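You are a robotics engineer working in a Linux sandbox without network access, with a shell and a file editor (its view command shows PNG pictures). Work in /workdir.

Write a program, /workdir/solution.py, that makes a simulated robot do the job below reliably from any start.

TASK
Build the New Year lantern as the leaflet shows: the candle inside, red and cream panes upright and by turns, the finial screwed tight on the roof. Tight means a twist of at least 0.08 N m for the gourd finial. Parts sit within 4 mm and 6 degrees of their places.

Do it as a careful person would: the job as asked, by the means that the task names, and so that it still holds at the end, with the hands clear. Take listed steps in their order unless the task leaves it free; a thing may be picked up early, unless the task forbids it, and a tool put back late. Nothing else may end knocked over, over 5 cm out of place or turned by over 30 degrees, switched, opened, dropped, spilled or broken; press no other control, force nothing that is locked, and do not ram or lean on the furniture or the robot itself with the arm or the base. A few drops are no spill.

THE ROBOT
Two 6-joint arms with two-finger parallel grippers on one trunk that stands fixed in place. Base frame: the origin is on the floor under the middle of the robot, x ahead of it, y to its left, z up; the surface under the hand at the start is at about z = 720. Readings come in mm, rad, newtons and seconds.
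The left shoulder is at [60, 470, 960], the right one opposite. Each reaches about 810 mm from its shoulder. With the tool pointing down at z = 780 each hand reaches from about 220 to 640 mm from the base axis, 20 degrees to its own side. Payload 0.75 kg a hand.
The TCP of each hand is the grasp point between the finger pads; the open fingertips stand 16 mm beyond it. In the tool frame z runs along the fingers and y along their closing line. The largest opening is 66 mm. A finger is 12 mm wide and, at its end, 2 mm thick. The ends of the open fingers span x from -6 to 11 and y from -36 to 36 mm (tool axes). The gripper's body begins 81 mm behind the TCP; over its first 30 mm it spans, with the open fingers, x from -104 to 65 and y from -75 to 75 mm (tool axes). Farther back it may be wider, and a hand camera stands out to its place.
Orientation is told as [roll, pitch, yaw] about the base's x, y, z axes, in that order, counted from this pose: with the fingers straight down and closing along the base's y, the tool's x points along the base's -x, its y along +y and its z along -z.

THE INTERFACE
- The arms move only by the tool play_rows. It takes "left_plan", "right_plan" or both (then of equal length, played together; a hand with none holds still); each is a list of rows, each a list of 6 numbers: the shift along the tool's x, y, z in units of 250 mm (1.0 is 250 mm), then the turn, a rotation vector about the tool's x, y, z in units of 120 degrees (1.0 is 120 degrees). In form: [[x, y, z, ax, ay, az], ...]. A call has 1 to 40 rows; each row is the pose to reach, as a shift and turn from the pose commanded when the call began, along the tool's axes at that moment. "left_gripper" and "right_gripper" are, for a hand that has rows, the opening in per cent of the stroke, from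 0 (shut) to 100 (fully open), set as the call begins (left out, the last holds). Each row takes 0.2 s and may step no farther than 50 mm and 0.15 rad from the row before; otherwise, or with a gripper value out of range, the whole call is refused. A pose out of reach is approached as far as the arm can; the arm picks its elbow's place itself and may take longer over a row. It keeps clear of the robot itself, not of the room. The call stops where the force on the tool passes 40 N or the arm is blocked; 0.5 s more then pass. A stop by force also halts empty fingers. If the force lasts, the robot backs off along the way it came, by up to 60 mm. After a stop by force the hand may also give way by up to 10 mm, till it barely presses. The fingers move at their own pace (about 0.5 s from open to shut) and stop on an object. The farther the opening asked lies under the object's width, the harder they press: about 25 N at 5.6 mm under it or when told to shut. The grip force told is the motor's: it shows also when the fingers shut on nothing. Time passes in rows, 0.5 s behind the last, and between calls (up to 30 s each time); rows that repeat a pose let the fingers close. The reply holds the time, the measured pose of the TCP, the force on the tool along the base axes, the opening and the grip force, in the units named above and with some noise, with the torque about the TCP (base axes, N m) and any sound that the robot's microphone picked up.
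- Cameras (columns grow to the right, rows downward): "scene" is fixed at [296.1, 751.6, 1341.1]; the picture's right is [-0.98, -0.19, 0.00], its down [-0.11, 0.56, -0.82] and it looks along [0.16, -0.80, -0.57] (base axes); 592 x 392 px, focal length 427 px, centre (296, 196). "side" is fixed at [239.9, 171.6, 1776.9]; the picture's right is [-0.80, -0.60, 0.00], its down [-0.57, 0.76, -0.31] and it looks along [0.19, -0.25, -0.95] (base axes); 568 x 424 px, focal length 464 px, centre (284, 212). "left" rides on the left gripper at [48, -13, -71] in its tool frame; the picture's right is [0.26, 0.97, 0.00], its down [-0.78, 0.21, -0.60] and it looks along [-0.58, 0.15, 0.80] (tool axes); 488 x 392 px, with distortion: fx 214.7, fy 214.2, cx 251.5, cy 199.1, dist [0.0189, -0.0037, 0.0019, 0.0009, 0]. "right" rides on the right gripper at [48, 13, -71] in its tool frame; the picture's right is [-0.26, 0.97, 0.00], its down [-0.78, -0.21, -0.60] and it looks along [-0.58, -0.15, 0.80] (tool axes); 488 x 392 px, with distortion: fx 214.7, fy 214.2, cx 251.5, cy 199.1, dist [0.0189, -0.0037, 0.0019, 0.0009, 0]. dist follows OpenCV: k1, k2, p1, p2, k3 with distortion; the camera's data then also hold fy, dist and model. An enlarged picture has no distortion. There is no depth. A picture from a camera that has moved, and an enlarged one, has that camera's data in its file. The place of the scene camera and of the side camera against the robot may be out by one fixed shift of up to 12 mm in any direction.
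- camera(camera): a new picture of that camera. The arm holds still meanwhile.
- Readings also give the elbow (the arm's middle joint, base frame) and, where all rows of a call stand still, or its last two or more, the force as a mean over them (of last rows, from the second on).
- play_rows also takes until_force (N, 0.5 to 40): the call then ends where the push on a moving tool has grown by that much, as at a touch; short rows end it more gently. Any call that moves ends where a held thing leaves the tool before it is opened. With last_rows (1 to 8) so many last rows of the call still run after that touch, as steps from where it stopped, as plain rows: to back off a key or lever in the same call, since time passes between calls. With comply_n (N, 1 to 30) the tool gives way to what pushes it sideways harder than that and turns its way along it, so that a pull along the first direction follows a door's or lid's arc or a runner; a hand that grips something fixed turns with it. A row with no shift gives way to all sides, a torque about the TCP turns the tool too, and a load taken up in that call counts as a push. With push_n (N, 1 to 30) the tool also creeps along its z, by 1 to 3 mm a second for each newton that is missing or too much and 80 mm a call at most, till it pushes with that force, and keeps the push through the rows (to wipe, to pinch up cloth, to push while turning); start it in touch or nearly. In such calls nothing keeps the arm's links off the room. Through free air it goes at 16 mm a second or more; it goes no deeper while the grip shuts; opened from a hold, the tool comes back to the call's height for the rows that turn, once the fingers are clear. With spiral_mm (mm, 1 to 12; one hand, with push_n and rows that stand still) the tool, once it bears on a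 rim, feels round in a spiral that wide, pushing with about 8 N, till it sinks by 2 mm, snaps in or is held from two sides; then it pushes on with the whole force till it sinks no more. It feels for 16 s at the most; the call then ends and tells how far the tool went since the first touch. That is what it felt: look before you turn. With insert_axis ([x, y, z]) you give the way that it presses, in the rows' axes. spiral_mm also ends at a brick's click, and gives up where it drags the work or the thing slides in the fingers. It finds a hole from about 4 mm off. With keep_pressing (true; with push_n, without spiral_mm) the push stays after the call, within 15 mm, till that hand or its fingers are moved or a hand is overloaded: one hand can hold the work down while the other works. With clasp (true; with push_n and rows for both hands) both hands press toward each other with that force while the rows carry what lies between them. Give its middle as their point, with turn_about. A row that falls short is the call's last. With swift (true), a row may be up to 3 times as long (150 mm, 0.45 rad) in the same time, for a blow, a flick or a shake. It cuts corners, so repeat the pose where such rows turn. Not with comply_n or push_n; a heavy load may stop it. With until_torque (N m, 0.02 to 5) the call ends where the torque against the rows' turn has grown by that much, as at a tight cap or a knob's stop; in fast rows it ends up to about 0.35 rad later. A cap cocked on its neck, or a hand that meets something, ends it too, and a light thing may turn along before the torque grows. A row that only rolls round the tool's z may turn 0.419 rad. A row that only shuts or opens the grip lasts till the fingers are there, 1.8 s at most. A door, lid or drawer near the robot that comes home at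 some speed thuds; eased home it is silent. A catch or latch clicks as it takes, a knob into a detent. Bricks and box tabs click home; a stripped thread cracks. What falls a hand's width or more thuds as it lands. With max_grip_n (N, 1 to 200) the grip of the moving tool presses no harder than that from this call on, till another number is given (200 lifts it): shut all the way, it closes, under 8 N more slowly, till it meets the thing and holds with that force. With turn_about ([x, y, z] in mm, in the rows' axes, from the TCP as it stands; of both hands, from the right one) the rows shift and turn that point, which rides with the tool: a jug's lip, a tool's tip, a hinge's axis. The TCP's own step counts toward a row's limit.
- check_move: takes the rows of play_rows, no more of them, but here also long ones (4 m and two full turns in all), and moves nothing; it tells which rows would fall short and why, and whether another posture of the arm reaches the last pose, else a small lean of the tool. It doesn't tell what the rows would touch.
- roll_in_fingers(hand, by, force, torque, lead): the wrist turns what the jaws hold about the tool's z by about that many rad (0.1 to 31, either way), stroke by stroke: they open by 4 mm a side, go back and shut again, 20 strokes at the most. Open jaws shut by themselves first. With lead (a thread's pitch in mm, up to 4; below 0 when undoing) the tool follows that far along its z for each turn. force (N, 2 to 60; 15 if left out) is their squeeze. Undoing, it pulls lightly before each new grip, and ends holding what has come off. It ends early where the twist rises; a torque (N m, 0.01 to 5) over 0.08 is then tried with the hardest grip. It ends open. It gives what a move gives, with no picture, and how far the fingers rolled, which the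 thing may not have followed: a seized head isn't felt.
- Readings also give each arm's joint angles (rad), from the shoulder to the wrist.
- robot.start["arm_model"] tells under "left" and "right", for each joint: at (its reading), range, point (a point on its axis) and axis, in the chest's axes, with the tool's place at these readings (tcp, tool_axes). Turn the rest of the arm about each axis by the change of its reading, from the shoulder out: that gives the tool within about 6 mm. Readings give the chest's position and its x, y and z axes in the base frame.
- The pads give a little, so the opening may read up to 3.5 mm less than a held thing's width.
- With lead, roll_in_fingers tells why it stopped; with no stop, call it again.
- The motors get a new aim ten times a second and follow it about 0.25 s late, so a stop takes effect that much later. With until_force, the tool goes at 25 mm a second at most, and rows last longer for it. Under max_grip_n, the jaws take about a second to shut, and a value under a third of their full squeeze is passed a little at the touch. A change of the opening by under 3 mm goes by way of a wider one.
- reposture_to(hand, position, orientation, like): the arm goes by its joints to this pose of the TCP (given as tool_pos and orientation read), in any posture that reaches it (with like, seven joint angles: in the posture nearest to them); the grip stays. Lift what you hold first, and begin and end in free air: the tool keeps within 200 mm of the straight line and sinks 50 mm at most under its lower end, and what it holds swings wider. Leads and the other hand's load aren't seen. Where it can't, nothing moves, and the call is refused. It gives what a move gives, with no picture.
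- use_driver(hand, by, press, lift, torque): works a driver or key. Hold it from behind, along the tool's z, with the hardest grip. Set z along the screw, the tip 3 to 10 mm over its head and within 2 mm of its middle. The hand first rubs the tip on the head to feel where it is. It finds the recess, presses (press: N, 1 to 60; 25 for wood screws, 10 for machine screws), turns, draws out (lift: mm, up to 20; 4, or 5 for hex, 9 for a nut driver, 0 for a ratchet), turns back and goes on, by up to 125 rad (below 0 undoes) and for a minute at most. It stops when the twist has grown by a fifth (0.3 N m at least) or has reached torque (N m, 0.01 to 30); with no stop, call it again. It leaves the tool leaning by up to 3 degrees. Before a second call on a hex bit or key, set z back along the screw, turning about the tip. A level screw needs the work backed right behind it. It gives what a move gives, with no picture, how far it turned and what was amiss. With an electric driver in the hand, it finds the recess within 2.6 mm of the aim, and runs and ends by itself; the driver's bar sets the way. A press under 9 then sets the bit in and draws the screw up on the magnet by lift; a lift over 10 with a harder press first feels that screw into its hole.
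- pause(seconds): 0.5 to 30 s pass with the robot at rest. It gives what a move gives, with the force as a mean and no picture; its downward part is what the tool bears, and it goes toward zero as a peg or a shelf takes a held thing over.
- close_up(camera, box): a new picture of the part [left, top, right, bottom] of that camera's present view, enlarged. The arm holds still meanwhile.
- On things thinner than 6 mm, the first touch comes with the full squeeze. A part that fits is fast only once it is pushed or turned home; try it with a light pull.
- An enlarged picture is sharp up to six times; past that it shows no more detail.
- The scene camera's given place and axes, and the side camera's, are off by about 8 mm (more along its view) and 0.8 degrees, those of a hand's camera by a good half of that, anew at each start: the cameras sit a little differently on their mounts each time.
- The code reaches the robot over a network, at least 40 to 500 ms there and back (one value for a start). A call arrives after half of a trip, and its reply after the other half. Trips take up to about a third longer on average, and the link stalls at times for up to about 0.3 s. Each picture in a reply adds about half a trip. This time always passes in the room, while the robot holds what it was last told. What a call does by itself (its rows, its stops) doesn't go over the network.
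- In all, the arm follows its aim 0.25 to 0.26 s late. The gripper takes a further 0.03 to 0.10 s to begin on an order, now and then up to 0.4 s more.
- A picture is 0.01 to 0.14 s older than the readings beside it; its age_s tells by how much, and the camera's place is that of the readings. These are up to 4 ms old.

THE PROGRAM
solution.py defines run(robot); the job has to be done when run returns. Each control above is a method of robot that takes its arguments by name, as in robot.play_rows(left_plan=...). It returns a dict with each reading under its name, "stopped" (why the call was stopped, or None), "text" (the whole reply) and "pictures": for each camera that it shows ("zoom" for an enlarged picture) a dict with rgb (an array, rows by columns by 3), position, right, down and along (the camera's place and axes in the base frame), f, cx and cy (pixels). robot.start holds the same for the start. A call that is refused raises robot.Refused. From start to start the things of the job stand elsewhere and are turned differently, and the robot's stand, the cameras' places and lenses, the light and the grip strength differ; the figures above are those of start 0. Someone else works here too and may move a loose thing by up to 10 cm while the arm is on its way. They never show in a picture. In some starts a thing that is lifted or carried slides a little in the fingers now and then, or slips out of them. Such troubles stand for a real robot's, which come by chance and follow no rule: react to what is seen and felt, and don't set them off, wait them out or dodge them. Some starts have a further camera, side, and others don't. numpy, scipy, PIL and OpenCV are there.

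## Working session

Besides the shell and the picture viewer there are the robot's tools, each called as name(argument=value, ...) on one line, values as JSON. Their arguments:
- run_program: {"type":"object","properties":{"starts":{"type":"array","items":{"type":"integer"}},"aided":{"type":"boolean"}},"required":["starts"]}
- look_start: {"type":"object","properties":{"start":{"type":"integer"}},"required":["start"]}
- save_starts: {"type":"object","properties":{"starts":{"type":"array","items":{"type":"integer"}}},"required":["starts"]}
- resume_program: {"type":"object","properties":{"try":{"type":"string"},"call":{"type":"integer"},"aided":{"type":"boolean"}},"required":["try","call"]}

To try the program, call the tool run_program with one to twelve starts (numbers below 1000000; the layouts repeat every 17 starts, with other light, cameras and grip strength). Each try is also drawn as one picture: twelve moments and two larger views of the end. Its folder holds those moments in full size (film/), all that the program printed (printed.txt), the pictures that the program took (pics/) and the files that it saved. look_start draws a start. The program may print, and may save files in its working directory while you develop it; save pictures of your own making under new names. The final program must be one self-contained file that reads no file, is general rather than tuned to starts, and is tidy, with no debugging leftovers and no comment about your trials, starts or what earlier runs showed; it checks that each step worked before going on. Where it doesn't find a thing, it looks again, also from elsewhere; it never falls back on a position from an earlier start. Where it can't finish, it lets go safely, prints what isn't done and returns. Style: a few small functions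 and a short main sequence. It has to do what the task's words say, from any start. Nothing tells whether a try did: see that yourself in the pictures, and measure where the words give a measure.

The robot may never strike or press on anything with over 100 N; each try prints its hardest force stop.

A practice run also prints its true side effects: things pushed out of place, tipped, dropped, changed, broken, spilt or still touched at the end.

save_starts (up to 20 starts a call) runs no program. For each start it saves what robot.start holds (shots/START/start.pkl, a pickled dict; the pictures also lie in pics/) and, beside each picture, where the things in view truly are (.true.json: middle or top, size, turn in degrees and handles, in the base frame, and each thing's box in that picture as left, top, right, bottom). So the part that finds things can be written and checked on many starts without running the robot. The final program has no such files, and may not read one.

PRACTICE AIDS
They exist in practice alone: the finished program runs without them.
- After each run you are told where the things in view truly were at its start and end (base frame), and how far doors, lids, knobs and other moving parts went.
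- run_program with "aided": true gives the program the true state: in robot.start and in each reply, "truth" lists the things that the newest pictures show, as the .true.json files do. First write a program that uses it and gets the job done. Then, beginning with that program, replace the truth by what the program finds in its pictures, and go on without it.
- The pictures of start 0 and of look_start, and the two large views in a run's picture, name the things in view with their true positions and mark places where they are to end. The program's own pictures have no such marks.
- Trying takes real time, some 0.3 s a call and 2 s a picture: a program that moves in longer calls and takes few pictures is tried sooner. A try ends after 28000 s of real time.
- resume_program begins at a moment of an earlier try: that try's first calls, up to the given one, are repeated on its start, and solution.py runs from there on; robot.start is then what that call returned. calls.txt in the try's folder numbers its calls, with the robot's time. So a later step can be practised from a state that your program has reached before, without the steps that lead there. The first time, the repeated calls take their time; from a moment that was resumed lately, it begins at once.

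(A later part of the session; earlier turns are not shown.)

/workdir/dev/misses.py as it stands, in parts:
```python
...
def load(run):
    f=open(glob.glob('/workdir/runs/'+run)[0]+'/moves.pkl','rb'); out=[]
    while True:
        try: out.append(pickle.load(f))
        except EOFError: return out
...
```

```bash
cd /workdir; sed -n '/STEP draw_base/,/FAILED/p' runs/019_start9/log.txt | cut -c1-215 | head -36; echo; sed -n '/STEP draw_base/,/STEP put_c/p' runs/019_start2/log.txt | cut -c1-215 | head -50; python3 -c "
import pickle
s=pickle.load(open('/workdir/shots/1/start.pkl','rb'))
for k,v in s['arm_model']['right'].items(): print(k,v)"
```

```text
[56 89 198] STEP draw_base_near
[56 89 198]   plan r base0 cost 0.70 tilt 25 q [ 1.19  1.03  1.16 -0.37  0.59  0.77]
[57 96 208]   travel r [311.  55. 793.] err [1.2 0.7 1.3] [-0.1  0.3 -0.1] q [ 1.2   0.97  1.17 -0.36  0.64  0.68] cpu 0.1
[58 96 210]     measure r base0 score 0.77 amount 1039 f 372 moved [ 0.4 -0.2  0.8] [-0.  -0.1 -0. ] sd [1.4 1.5 1.4] [0.2 0.3 1. ]
[59 99 214]      move r 6 by [ -1.  63.  -0. -35. -61.  42.] miss [-0.2  1.9 -1.6 -0.2  3.4 -4.6]
[60 99 215]     measure r base0 score 0.72 amount 719 f 320 moved [-0.1 -0.1  0.3] [-0.1  0.1  0. ] sd [0.4 0.4 0.4] [0.1 0.2 0.2]
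[60 99 215]    steer r base0 True before [ 0.5 -0.5  0.6] [ 0.2  0.2 -0.3] after [ 0.6 -0.2  0.3] [ 0.2  0.1 -0.3]
[60 99 215]   steered True
[61 101 219]   grip r 0 width 13.7 force 33.1 moved [-0.4 -0.2  0.3] [-0.1 -0.1  0.1]
[62 102 222]      move r 2 by [ 0. -6.  1.  3.  5. -4.] miss [ 0.1  4.1  3.  -1.5 -5.1  2.7]
[63 102 224]     measure r base0 score 0.73 amount 684 f 313 moved [ 0.2 -0.1  0.3] [ 0.  -0.1 -0.1] sd [2.1 0.5 1.6] [0.5 2.3 0.7]
[63 102 224]   lifted base0 True pad in thing [ 4.75 60.67 29.66] lean 0.3
[64 104 229]    text: right hand out of reach, approached as far as the arm can: row 7 (row 7: the arm would meet the robot's body; short by 5.0 mm and 0.017 rad)
[64 104 229]      move r 10 by [ 109. -182.  367. -248.  -66.  515.] miss [ -34.2   48.4  -84.9   61.4   -1.1 -146.2]
[65 106 234]    text: right hand out of reach, approached as far as the arm can: row 7 (row 7: the arm would meet the robot's body; short by 4.0 mm and 0.0 rad)
[65 106 234]      move r 5 by [ 34. -41.  84. -68.  -5. 154.] miss [ -30.7   33.9  -78.1   65.8   -1.8 -137.4]
[66 108 236]   grip r 28 width 28.5 force 0.0 moved [-0.5  0.  -0.3] [-0.  -0.1 -0.1]
[67 110 240]      move r 6 by [  0. -72.  -0.  59.  62. -70.] miss [ -24.6   18.9  -82.8   60.3    5.7 -129.3]
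[68 114 246]   travel r [ 242. -122.  906.] err [-26.9 -11.   -2.3] [-1.1 -1.7 -2.6] q [ 1.06  0.29  1.8   0.02  0.7  -0.17] cpu 0.0
[69 114 249]     measure r base0 score 0.39 amount 1840 f 536 moved [12.   7.5 -0.6] [0.  0.1 2.8] sd [4.4 4.4 1.4] [0.3 0.3 3. ]
[70 118 253]      move r 10 by [  52. -392.  252.  -57.   45.  137.] miss [ -73.6   55.9  -75.2   84.7   -2.4 -176.8]
[70 118 253]   travel r [ 212. -172.  974.] err [-24.7 -14.3   1.8] [-1.5 -1.5 -2.8] q [ 1.04 -0.05  1.97  0.05  0.75 -0.2 ] cpu 0.0
[70 118 253] STATE saved 70
[71 118 258]  guesses right base 35 [0.54 0.44 0.44 0.4  0.4  0.37 0.37 0.33]
[72 118 261]   confirm base [292.5 -42.5 720. ] True 0.83 [292.59 -41.24 719.79]
[72 118 261]   plan r base0 cost 0.74 tilt 25 q [ 0.87  0.91  1.42  0.58  0.56 -1.21]
[73 125 268]   travel r [353. -35. 793.] err [-26.7 -18.2  -2.5] [-0.7 -1.4 -2.9] q [ 0.87  0.88  1.28  0.48  0.7  -1.19] cpu 0.1
[74 125 270]     measure r base0 score 0.79 amount 741 f 385 moved [-0.7 -0.1  0.2] [-0.2  0.2 -0.1] sd [1.6 1.7 1.1] [0.2 0.3 1. ]
[75 128 276]      move r 10 by [   3.   22.  147.   70. -146.  -53.] miss [  -5.7   47.2 -153.7  -27.6   91.9   -3.6]
[76 131 280]      move r 7 by [  6. -47. 154.  28. -92.   3.] miss [  -4.6   45.3 -152.   -20.9   89.3   -5.9]
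[77 133 284]      move r 7 by [  5. -45. 152.  21. -89.   6.] miss [  -4.1   44.4 -149.4  -27.2   90.    -2.9]
[78 136 288]      move r 7 by [  4. -44. 149.  27. -90.   3.] miss [  -3.2   44.2 -150.   -24.2   88.2   -1.4]
[79 136 291]     measure r base0 score 0.66 amount 377 f 382 moved [ 0.1 -0.  -0.3] [0.1 0.1 0.1] sd [0.4 0.5 0.5] [0.2 0.2 0.2]
[79 136 291]    steer r base0 True before [-29.7 -18.6  -3.8] [-0.5 -1.8 -2.9] after [-30.  -17.3  -4.2] [-0.3 -1.6 -3. ]
[80 139 294]      move r 7 by [ -1. -40. 144.  32. -83.  -7.] miss [  -3.8   41.  -153.4  -26.    87.5   -2.2]
[81 141 298]      move r 7 by [  4. -41. 153.  26. -88.   2.] miss [  -4.4   42.3 -149.8  -31.9   85.3   -1.5]

[61 110 218] STEP draw_base_near
[61 110 218]   plan r base0 cost 0.73 tilt 35 q [ 0.73  1.2   0.88 -0.26  0.47  0.4 ]
[62 118 230]   travel r [568. -49. 792.] err [1.4 1.1 2. ] [-0.2  0.2 -0.1] q [ 0.75  1.15  0.89 -0.29  0.52  0.43] cpu 0.1
[63 118 232]     measure r base0 score 0.78 amount 914 f 299 moved [-0.3 -0.  -0.1] [-0. -0. -0.] sd [1.4 1.4 1. ] [0.2 0.2 1. ]
[64 121 235]      move r 6 by [  0.  57.  -1. -34. -54.  39.] miss [ 1.   1.1 -0.8  0.  -0.9 -0.1]
[65 121 237]     measure r base0 score 0.69 amount 568 f 302 moved [-0.   0.1  0.2] [-0. -0. -0.] sd [0.4 0.4 0.4] [0.2 0.2 0.2]
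[65 121 237]    steer r base0 True before [0.2 0.7 0.3] [-0.1 -0.  -0.1] after [0.1 0.3 1. ] [-0.1 -0.  -0.1]
[65 121 237]   steered True
[66 124 241]   grip r 0 width 13.5 force 33.3 moved [-0.   0.2 -0.6] [0.1 0.  0.1]
[67 126 244]      move r 2 by [ 0. -6.  2.  2.  5. -3.] miss [ 0.3  6.2 -3.8 -0.1  3.1  4.5]
[68 126 247]     measure r base0 score 0.70 amount 532 f 297 moved [-0.3 -0.1  0.8] [-0.1 -0.4 -0.2] sd [2.1 0.5 1.7] [0.6 2.3 0.6]
[68 126 247]   lifted base0 True pad in thing [  5.55 -60.62  29.11] lean 0.1
[69 134 264]    text: right hand out of reach, approached as far as the arm can: row 30 (row 30: the arm would meet the robot's body; short by 4.0 mm and 0.0 rad)
[70 136 268]      move r 2 by [ 15.  -1.   6. -11.   2.  14.] miss [-10.3  -4.7   7.4  -9.4  -2.9   4.8]
[71 137 270]   grip r 28 width 28.4 force 0.0 moved [-0.   0.2 -0.2] [-0.1  0.  -0.2]
[72 140 274]      move r 7 by [  -0.  -96.    7.   97.   44. -125.] miss [ -5.3 -17.2   3.6  -2.8  -5.5  -6. ]
[73 146 282]   travel r [ 239. -122.  909.] err [-1.  -3.1 -3.7] [ 0.  -0.1 -0. ] q [ 1.11  0.24  1.88 -0.07  0.71  0.06] cpu 0.1
[74 146 285]     measure r base0 score 0.82 amount 2096 f 469 moved [ 4.3 -3.8 -0.5] [0.1 0.1 0. ] sd [4.3 4.5 1.6] [0.3 0.3 3. ]
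[74 146 285] STATE saved 74
[74 146 285] STEP put_candle
at [0.74543, 0.29252, 0.0, 1.47899, -0.0014, 1.38213, 0.74456]
range [[-3.05433, 3.05433], [-1.81514, 1.22173], [0.0, 0.0], [0.03491, 3.10669], [-3.05433, 3.05433], [-1.8326, 2.19911], [-3.05433, 3.05433]]
point [[60.0, -470.0, -48.1], [60.0, -470.0, 0.0], [60.0, -470.0, 0.0], [165.5, -372.6, 270.1], [309.5, -239.7, 230.2], [381.5, -173.2, 210.2], [380.6, -174.2, 105.5]]
axis [[0.0, 0.0, 1.0], [-0.6783, 0.7348, 0.0], [0.0, 0.0, 0.0], [-0.6783, 0.7348, 0.0], [0.72, 0.6647, -0.1995], [-0.6785, 0.7346, -0.0013], [-0.0081, -0.0092, -0.9999]]
slides [False, False, False, False, False, False, False]
tcp [379.9, -175.1, 10.5]
tool_axes [[-1.0, -0.0003, 0.0073], [-0.0004, 1.0, -0.0092], [-0.0073, -0.0092, -0.9999]]
```

```bash
cd /workdir; sed -n '/STEP fetch_finial/,/FAILED/p' runs/019_start6/log.txt | cut -c1-235 | head -60
```

```text
[488 881 2032] STEP fetch_finial
[489 886 2038]   travel r [ 300. -380. 1030.] err [-0.9 -0.3 -0.5] [ 0.1 -0.1 -0.1] q [ 0.38 -0.43  2.09 -0.01  1.03 -0.03] cpu 0.0
[490 891 2043]   travel l [533. 271. 957.] err [ 0.3 -0.7 -1.3] [0.  0.  0.1] q [-0.4   0.49  1.39  0.04  0.87 -0.02] cpu 0.0
[490 891 2043] STATE saved 490
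[491 891 2045]  guesses left finial 4 [0.56 0.39 0.35 0.28]
[492 891 2046]   confirm finial [670.   62.5 723. ] True 0.61 [670.14  63.16 722.58]
[492 891 2046]   plan l finial16 cost 2.31 tilt 49 q [-0.61  1.45  0.54  0.22  0.3  -0.26]
[493 898 2052]   travel l [665.  66. 794.] err [ 2.6  0.5 -0.2] [-0.1  0.4  0. ] q [-0.61  1.33  0.61  0.22  0.4  -0.24] cpu 0.0
[494 898 2053]     measure l finial16 score 0.54 amount 160 f 650 moved [ 1.9 -1.4 -1.2] [-0. -0. -0.] sd [2.2 2.2 2.2] [0.6 0.6 0.3]
[495 900 2055]    text: left hand out of reach, approached as far as the arm can: row 7 (row 7: joint 2 at its end (1 is at the shoulder); short by 8.0 mm and 0.0 rad)
[495 900 2055]      move l 9 by [  -0.  139. -101.   18.  -41.  -17.] miss [  0.1 -43.4  44.4   8.3   6.7 -11. ]
[496 902 2057]    text: left hand out of reach, approached as far as the arm can: row 2 (row 2: joint 2 at its end (1 is at the shoulder); short by 5.0 mm and 0.0 rad)
[496 902 2057]      move l 3 by [ -0.  43. -44.  -8.  -7.  11.] miss [ -0.1 -45.   60.5  11.6  -8.3  -9.3]
[497 903 2058]    text: left hand out of reach, approached as far as the arm can: row 3 (row 3: joint 2 at its end (1 is at the shoulder); short by 5.0 mm and 0.0 rad)
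[497 903 2058]      move l 3 by [  0.  45. -60. -12.   8.   9.] miss [ -0.3 -45.4  97.8  16.4 -24.1 -17.5]
[498 904 2059]    text: left hand out of reach, approached as far as the arm can: row 3 (row 3: joint 2 at its end (1 is at the shoulder); short by 5.0 mm and 0.0 rad)
[498 904 2059]      move l 3 by [  0.  45. -98. -16.  24.  17.] miss [  0.8 -62.3 137.4  34.  -55.7 -33.6]
[499 904 2061]     measure l finial16 score 0.57 amount 145 f 807 moved [ 0.3  0.6 -0.7] [0.4 0.1 0. ] sd [1.1 0.6 0.7] [0.4 0.5 0.3]
[499 904 2061]    steer l finial16 True before [12.7  1.3 -8.3] [0.  1.1 0.2] after [12.5  0.8 -9.1] [0.2 0.9 0. ]
[500 906 2062]    text: left hand out of reach, approached as far as the arm can: row 3 (row 3: joint 2 at its end (1 is at the shoulder); short by 7.0 mm and 0.0 rad)
[500 906 2062]      move l 4 by [  -0.   68. -148.  -34.   63.   36.] miss [ -0.2 -91.6 201.3  80.5 -97.7 -82.5]
[501 908 2064]    text: left hand out of reach, approached as far as the arm can: row 3 (row 3: joint 2 at its end (1 is at the shoulder); short by 4.0 mm and 0.0 rad)
[501 908 2064]      move l 4 by [   0.   92. -201.  -81.   98.   82.] miss [   2.5 -122.5  268.8   88.9 -138.3  -83.4]
[502 909 2065] STOPPED play_rows stopped in row 2 (left hand): the force on the tool passed its limit at 40 N (the readings are from after the stop); the commanded pose is now the measured one
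[502 909 2065]    text: stops so far: 1, the hardest at 40 N
[502 909 2065]    text: stopped in row 2 (left hand): the force on the tool passed its limit at 40 N (the readings are from after the stop); the commanded pose is now the measured one
[502 909 2065]      move l 6 by [  -3.  123. -269.  -89.  138.   83.] miss [   3.7 -147.1  323.5  139.3 -183.8 -132.7]
[503 910 2066]    text: stops so far: 1, the hardest at 40 N
[504 910 2067]     measure l finial16 score 0.58 amount 146 f 936 moved [-0.6  0.5  0.2] [0.  0.1 0. ] sd [1.  0.5 0.3] [0.4 0.4 0.3]
[504 910 2067]    steer l finial16 True before [ 20.8   1.7 -22.7] [ 0.9 -0.6  0.8] after [ 20.5   1.6 -22.7] [ 0.9 -0.6  0.7]
[505 912 2068]    text: left hand out of reach, approached as far as the arm can: row 5 (row 5: joint 2 at its end (1 is at the shoulder); short by 9.0 mm and 0.0 rad)
[505 912 2068]    text: stops so far: 1, the hardest at 40 N
[505 912 2068]      move l 6 by [  -4.  146. -321. -124.  183.  117.] miss [ -0.  -51.9 125.8  45.1 -72.7 -46.1]
[506 913 2069]    text: left hand out of reach, approached as far as the arm can: row 2 (row 2: joint 2 at its end (1 is at the shoulder); short by 6.0 mm and 0.0 rad)
[506 913 2069]    text: stops so far: 1, the hardest at 40 N
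[506 913 2069]      move l 3 by [   0.   52. -126.  -45.   73.   46.] miss [   3.7  -65.3  168.6   56.8 -130.2  -47.4]
[507 914 2070]    text: left hand out of reach, approached as far as the arm can: row 2 (row 2: joint 2 at its end (1 is at the shoulder); short by 4.0 mm and 0.017 rad)
[507 914 2070]    text: stops so far: 1, the hardest at 40 N
[507 914 2070]      move l 3 by [  -4.   65. -169.  -57.  130.   47.] miss [   7.7  -90.3  240.6  119.8 -210.3  -97.4]
[508 916 2072]    text: left hand out of reach, approached as far as the arm can: row 3 (row 3: joint 2 at its end (1 is at the shoulder); short by 6.0 mm and 0.017 rad)
[508 916 2072]    text: stops so far: 1, the hardest at 40 N
[508 916 2072]      move l 5 by [  -8.   90. -241. -120.  210.   97.] miss [  17.7 -119.7  329.9  469.7 -323.6 -413.9]
[509 916 2073]     measure l finial16 score 0.50 amount 143 f 889 moved [0.  2.5 1.5] [ 0.4 -0.1  0.2] sd [1.  0.6 0.4] [0.4 0.4 0.3]
[509 916 2073]    steer l finial16 True before [ 16.5   1.6 -15.8] [ 3.  -6.1  3. ] after [ 17.4  -0.1 -14.8] [ 3.2 -6.1  2.8]
[510 918 2074]    text: left hand out of reach, approached as far as the arm can: row 1 (row 1: joint 2 at its end (1 is at the shoulder); short by 33.0 mm and 0.087 rad)
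[510 918 2074]    text: stops so far: 1, the hardest at 40 N
[510 918 2074]      move l 7 by [ -16.  113. -322. -433.  324.  381.] miss [  16.9 -116.7  332.6  439.1 -334.7 -385.6]
[511 919 2075]    text: left hand out of reach, approached as far as the arm can: row 1 (row 1: joint 2 at its end (1 is at the shoulder); short by 14.0 mm and 0.07 rad)
[511 919 2075]    text: stops so far: 1, the hardest at 40 N
[511 919 2075]      move l 8 by [ -17.  117. -333. -439.  335.  386.] miss [  17.7 -123.8  354.3  792.7 -354.  -733.7]
[512 920 2076]    text: left hand out of reach, approached as far as the arm can: row 1 (row 1: joint 2 at its end (1 is at the shoulder); short by 34.0 mm and 0.122 rad)
[512 920 2076]    text: stops so far: 1, the hardest at 40 N
[512 920 2076]      move l 8 by [ -18.  124. -354. -793.  354.  734.] miss [  18.7 -124.7  356.4  817.4 -357.9 -756.1]
[513 921 2077]    text: left hand out of reach, approached as far as the arm can: row 1 (row 1: joint 2 at its end (1 is at the shoulder); short by 37.0 mm and 0.122 rad)
[513 921 2077]    text: stops so far: 1, the hardest at 40 N
[513 921 2077]      move l 8 by [ -19.  125. -356. -817.  358.  756.] miss [  18.4 -126.3  361.3  975.8 -360.5 -914.6]
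[514 921 2078]     measure l finial16 score 0.23 amount 143 f 964 moved [ 0.1 -0.1  0.2] [-0. -0.  0.] sd [1.  0.5 0.3] [0.4 0.4 0.3]
[514 921 2078]    steer l finial16 False before [ 26.   -4.5 -17.3] [ 4.9 -5.3  3.3] after [ 24.1  -3.8 -17.5] [ 4.8 -5.8  3.3]
[514 921 2078]   steered False
[515 923 2080]    text: stops so far: 1, the hardest at 40 N
```

View /workdir/runs/019_start6/film.png

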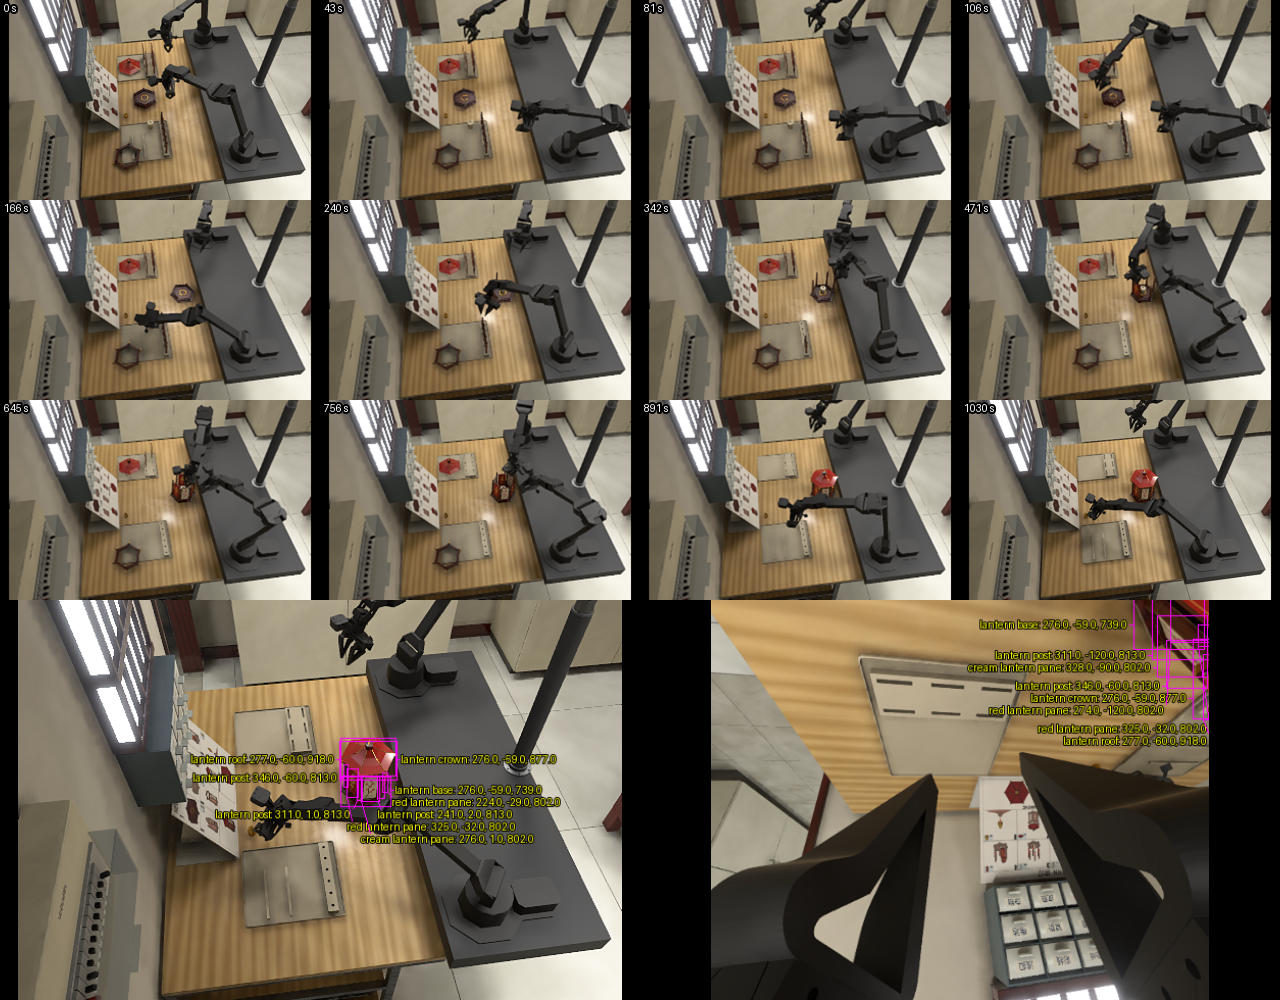

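```bash
cd /workdir; wc -l src/*.py dev/*.py; cat src/a_geometry.py src/b_parts.py
```

```text
   191 src/a_geometry.py
   112 src/b_parts.py
   151 src/c_vision.py
    86 src/d_world.py
   213 src/e_arm.py
   183 src/f_look.py
   101 src/g_moves.py
   355 src/h_job.py
     4 dev/build.py
    29 dev/bundle.py
    40 dev/core.py
     2 dev/ed.py
   160 dev/hooks.py
    72 dev/lib0.py
    11 dev/misses.py
     9 dev/moves.py
    16 dev/ov.py
    14 dev/parts.py
    51 dev/pm.py
    26 dev/replay.py
    18 dev/sheet.py
    58 dev/t_plan.py
    44 dev/t_search.py
   165 dev/vis.py
    12 dev/x_main.py
    32 dev/x_motion.py
    42 dev/x_res.py
    18 dev/x_rows.py
    17 dev/x_survey.py
  2232 total
"""Builds the New Year lantern: candle, posts, red panes, cream panes, crown, roof, finial.

Every part has a wire model that is fitted to enlarged pictures. One Kalman filter holds the
places of the parts together with the errors of the arms and cameras, so each picture both
finds a part and calibrates the hand that looks at it. Lengths are in mm, angles in rad.
"""
from collections import namedtuple
from functools import cached_property, lru_cache

import cv2
import numpy as np
from scipy.spatial import ConvexHull
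from scipy.spatial.transform import Rotation

TABLE = 720.0
DEG = np.pi / 180
SIXTH = np.pi / 3
X, Y, Z = np.eye(3)


class Trouble(Exception):
    """A step did not work."""


class Slipped(Trouble):
    """The held thing has left the fingers."""


# ---------------------------------------------------------------- poses

def spin(vector):
    return cv2.Rodrigues(np.asarray(vector, float))[0]


def rotvec(R):
    return Rotation.from_matrix(R).as_rotvec()


def pose(place=(0, 0, 0), R=np.eye(3)):
    T = np.eye(4)
    T[:3, :3], T[:3, 3] = R, place
    return T


def turned(angle, axis=Z):
    return pose(R=spin(angle * axis))


def inv(T):
    return pose(-T[:3, :3].T @ T[:3, 3], T[:3, :3].T)


def apply(T, points):
    return np.asarray(points, float) @ T[:3, :3].T + T[:3, 3]


def nudge(step):
    return pose(step[:3], spin(step[3:]))


def between(A, B):
    """The shift and turn that lead from pose A to pose B, in A's axes."""
    D = inv(A) @ B
    return np.r_[D[:3, 3], rotvec(D[:3, :3])]


def adjoint(T):
    R = T[:3, :3]
    return np.block([[R, np.cross(T[:3, 3], R.T).T], [np.zeros((3, 3)), R]])


def raised(T, height):
    return pose(height * Z) @ T


def unit(v):
    return v / (np.linalg.norm(v, axis=-1, keepdims=True) + 1e-12)


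def length(v):
    return float(np.linalg.norm(v))


def heading(v):
    return float(np.arctan2(v[1], v[0]))


def wrap(angle, period=2 * np.pi):
    return (angle + period / 2) % period - period / 2


def lean(T):
    return float(np.arccos(np.clip(T[2, 2], -1, 1)))


# ---------------------------------------------------------------- wire models

def circle(radius, z, n=32, at=(0, 0)):
    a = np.arange(n) * 2 * np.pi / n
    radius *= 1 + 0.65 * (1 - np.cos(np.pi / n)) * (n > 6)
    return np.c_[at[0] + radius * np.cos(a), at[1] + radius * np.sin(a), np.full(n, float(z))]


def lathe(profile, n=32, at=(0, 0)):
    return np.vstack([circle(r, z, n, at) for r, z in profile])


def block(xs, ys, zs):
    return np.array([[x, y, z] for x in xs for y in ys for z in zs], float)


class Shape:
    """Convex solids, which hide what lies behind them, and sample points on their edges.

    A row holds a point, its edge's direction, the normals of the two faces that meet there,
    whether it shows as a crease, the sign of the step in brightness across it, and a weight.
    """

    def __init__(self, step=2.5):
        self.step, self.solids, self.wires, self.rows = step, [], [], np.zeros((0, 15))

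    def line(self, a, b, n1, n2, crease=True, sign=0, weight=1.0):
        a, b = np.asarray(a, float), np.asarray(b, float)
        n = max(1, round(length(b - a) / self.step))
        rest = np.r_[unit(b - a), n1, n2, crease, sign, weight * length(b - a) / n / self.step]
        points = a + (np.arange(n)[:, None] + 0.5) / n * (b - a)
        self.rows = np.vstack([self.rows, np.c_[points, np.tile(rest, (n, 1))]])

    def solid(self, points, keep=lambda a, b: True, **style):
        hull = ConvexHull(points)
        middle = points.mean(0)
        radius = np.linalg.norm(points - middle, axis=1).max()
        self.solids.append((np.unique(hull.equations.round(5), axis=0), middle, radius))
        for i, (corners, neighbours) in enumerate(zip(hull.simplices, hull.neighbors)):
            for k, j in enumerate(neighbours):
                n1, n2 = hull.equations[i, :3], hull.equations[j, :3]
                a, b = points[np.delete(corners, k)]
                if j > i and n1 @ n2 < 0.9999:
                    self.wires.append(np.linspace(a, b, 2 + int(length(b - a) / 6)))
                    if keep and keep(a, b):
                        self.line(a, b, n1, n2, n1 @ n2 < 0.8, **style)

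    def mark(self, points, normal=Z, **style):
        """A closed line drawn on a face, anticlockwise; sign 1 is brighter within."""
        for a, b in zip(points, np.roll(points, -1, 0)):
            self.line(a, b, normal, normal, **style)

    @cached_property
    def cloud(self):
        """Points some 6 mm apart on all edges."""
        points = np.vstack(self.wires)
        return points[np.unique(np.round(points / 6), axis=0, return_index=True)[1]]

    @cached_property
    def ball(self):
        middle = (self.cloud.min(0) + self.cloud.max(0)) / 2
        return middle, np.linalg.norm(self.cloud - middle, axis=1).max() + 4

    def hides(self, points, eye, grow=0.0):
        hidden, rays = np.zeros(len(points), bool), eye - points
        ways = unit(rays)

        def passing(middle, radius):
            arm = middle - points
            return (arm * arm).sum(1) - (arm * ways).sum(1) ** 2 < (radius + 2 * grow + 1) ** 2

        for planes, middle, radius in self.solids if passing(*self.ball).any() else ():
            near = np.flatnonzero(passing(middle, radius) & ~hidden)
            rate = rays[near] @ planes[:, :3].T + 1e-12
            t = -(points[near] @ planes[:, :3].T + planes[:, 3] - grow) / rate
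            enter, leave = np.where(rate < 0, t, 0).max(1), np.where(rate >= 0, t, 1).min(1)
            hidden[near] = np.maximum(enter, 0) < np.minimum(leave, 1)
        return hidden

    def gap(self, other, T, far=40.0):
        """About how far the other shape, at pose T in this one's axes, keeps from it; far at most."""
        gap = far
        if length(apply(T, other.ball[0]) - self.ball[0]) < self.ball[1] + other.ball[1] + far:
            for shape, points in (self, apply(T, other.cloud)), (other, apply(inv(T), self.cloud)):
                for planes, middle, radius in shape.solids:
                    near = points[((points - middle) ** 2).sum(1) < (radius + far) ** 2]
                    gap = (near @ planes[:, :3].T + planes[:, 3]).max(1).min(initial=gap)
        return gap


def above(z):
    return lambda a, b: max(a[2], b[2]) > z


def upright(a, b):
    return abs(a[2] - b[2]) > 0.01


# ---------------------------------------------------------------- the parts and the gripper

SOCKET = 70.0          # from the lantern's axis to a post
SLOT = 60.62           # from the lantern's axis to a pane
PAD = np.array([3.0, 0, 10])   # the middle of the finger pads in the tool's axes


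def base_shape():
    s = Shape()
    s.solid(lathe([(86, 13.6), (86, 19.4)], 6))
    for k in range(6):
        corner, side = turned(k * SIXTH), turned((k + 0.5) * SIXTH)
        s.solid(apply(corner, lathe([(8.34, 19.4), (8.34, 38)], 24, (SOCKET, 0))), above(20))
        s.mark(apply(corner, circle(4.11, 38, 16, (SOCKET, 0))), sign=-1, weight=2)
        for wall in (SLOT - 6.89, SLOT + 3.89):
            s.solid(apply(side, block([wall, wall + 3], [-25.1, 25.1], [19.4, 34.44])),
                    lambda a, b: min(a[2], b[2]) > 20, weight=0.5)
    s.mark(circle(23.22, 26.8), sign=1)
    s.mark(circle(19.75, 26.8), sign=-1)
    return s


def candle_shape():
    s = Shape(2)
    s.solid(lathe([(19, 0), (19, 52.5)]))
    s.solid(lathe([(1.8, 52.5), (4.65, 59.2), (0.6, 73)], 12), upright, weight=2)
    return s


def post_shape():
    s = Shape(2)
    for end in pose(), pose((0, 0, 144), spin(np.pi * X)):
        for profile in [(1.9, 0), (3.76, 4.5), (3.76, 17)], [(6.2, 17), (6.2, 25), (5, 27)]:
            level = apply(end, profile[0][1] * Z)[2]
            s.solid(apply(end, lathe(profile, 16)), lambda a, b: upright(a, b) or abs(a[2] - level) < 0.01)
        s.solid(apply(end, lathe([(5, 27), (6.14, 30), (5.42, 33)], 16)), upright)
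    s.solid(lathe([(5.42, 33), (5.42, 111)], 16), upright, weight=0.6)
    return s


def pane_shape(coins):
    s = Shape()
    s.solid(block([-2.5, 2.5], [-24.85, 24.85], [0, 124]))
    for face in (turned(way) @ pose((2.5, 0, 0), np.c_[Y, Z, X]) for way in (0, np.pi)):
        frames = [(21.6, 16, 120, 1)] + [(18.65, 20.4, 116.8, 1), (17.6, 21.5, 115.7, -1)] * coins
        for y, low, high, sign in frames:
            corners = [[-y, low, 0], [y, low, 0], [y, high, 0], [-y, high, 0]]
            s.mark(apply(face, corners), face[:3, 2], sign=sign, weight=0.6 if coins else 1)
        for radius, z in [(8.7, 95), (12.5, 71.5), (8.7, 48.1)] * coins:
            s.mark(apply(face, circle(radius, 0, 24, (0, z))), face[:3, 2], sign=1)
    return s


def crown_shape():
    s = Shape()
    for k in range(6):
        corner, side = turned(k * SIXTH), turned((k + 0.5) * SIXTH)
        s.solid(apply(corner, lathe([(9.2, 0), (9.2, 18)], 24, (SOCKET, 0))))
        s.mark(apply(corner, circle(5, 18, 16, (SOCKET, 0))), sign=-1, weight=2)
        tab = np.vstack([block([78], [-2.7, 2.7], [3, 12.4]), block([92.2], [-2.7, 2.7], [7.3, 16.7])])
        s.solid(apply(corner, tab), weight=0.4)
        s.solid(apply(side, block([SLOT - 5.9, SLOT + 5.9], [-29, 29], [1.3, 17.8])), lambda a, b: length(a - b) > 20)
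    return s


def roof_shape():
    s = Shape()
    tiers = [(88, 13), (57.5, 22.8), (34.7, 35.1), (14, 54.8)]
    s.solid(lathe([(60, 0), (60, 13)], 6), None)
    s.mark(circle(*tiers[0], 6))
    for low, high in zip(tiers, tiers[1:]):
        s.solid(lathe([low, high], 6), None)
        for k in range(6):
            for way in -1, 1:
                rib = apply(turned(k * SIXTH), [[r, 0.77 * way, z + 1] for r, z in (low, high)])
                s.line(*rib[::way], Z, Z, sign=1, weight=0.5)
    s.solid(lathe([(11.7, 54.8), (11.7, 68.6)], 24), above(56), weight=2)
    s.solid(lathe([(3, 68.6), (3, 80), (2, 81)], 12), above(70), weight=2)
    return s


def finial_shape():
    s = Shape(1.5)
    s.solid(lathe([(12.3, 0), (12.3, 17.7), (6.3, 24.7)], 24))
    s.solid(lathe([(6.3, 24.7), (8.1, 31.5), (1.5, 37.5)], 16), upright)
    return s


@lru_cache(None)
def gripper_shape(opening, camera_side=0):
    """The hand in the tool's axes; with a camera_side (1 or -1), the camera's case too."""
    s = Shape(2)
    for way in -1, 1:
        def finger(points):
            return (points + [0, opening / 2, 0]) * [1, way, 1]
        wedge = np.vstack([block([-1.8, 8.2], [-0.1, 1.55], [15.45]), block([-22.2, 18.6], [5.75, 27], [-39.4])])
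        s.solid(finger(wedge), above(0), sign=-1)
        knuckle = [block([-22, 22], [6, 28], [-39.4]), block([-27, 33], [7, 30], [-47, -66]), block([-24, 24], [9, 40], [-95])]
        s.solid(finger(np.vstack(knuckle)), None)
    s.solid(np.vstack([block([-26, 22], [-75, 75], [-81, -105]), block([-35, 30], [-25, 25], [-81, -215])]), None)
    s.solid(block([-104, -35], [-23, 23], [-88, -132]), None)
    if camera_side:
        s.solid(block([30, 65], [2 * camera_side, 26 * camera_side], [-68, -94]), None)
    return s


def solid_shape(points):
    s = Shape()
    s.solid(points, None)
    return s
```

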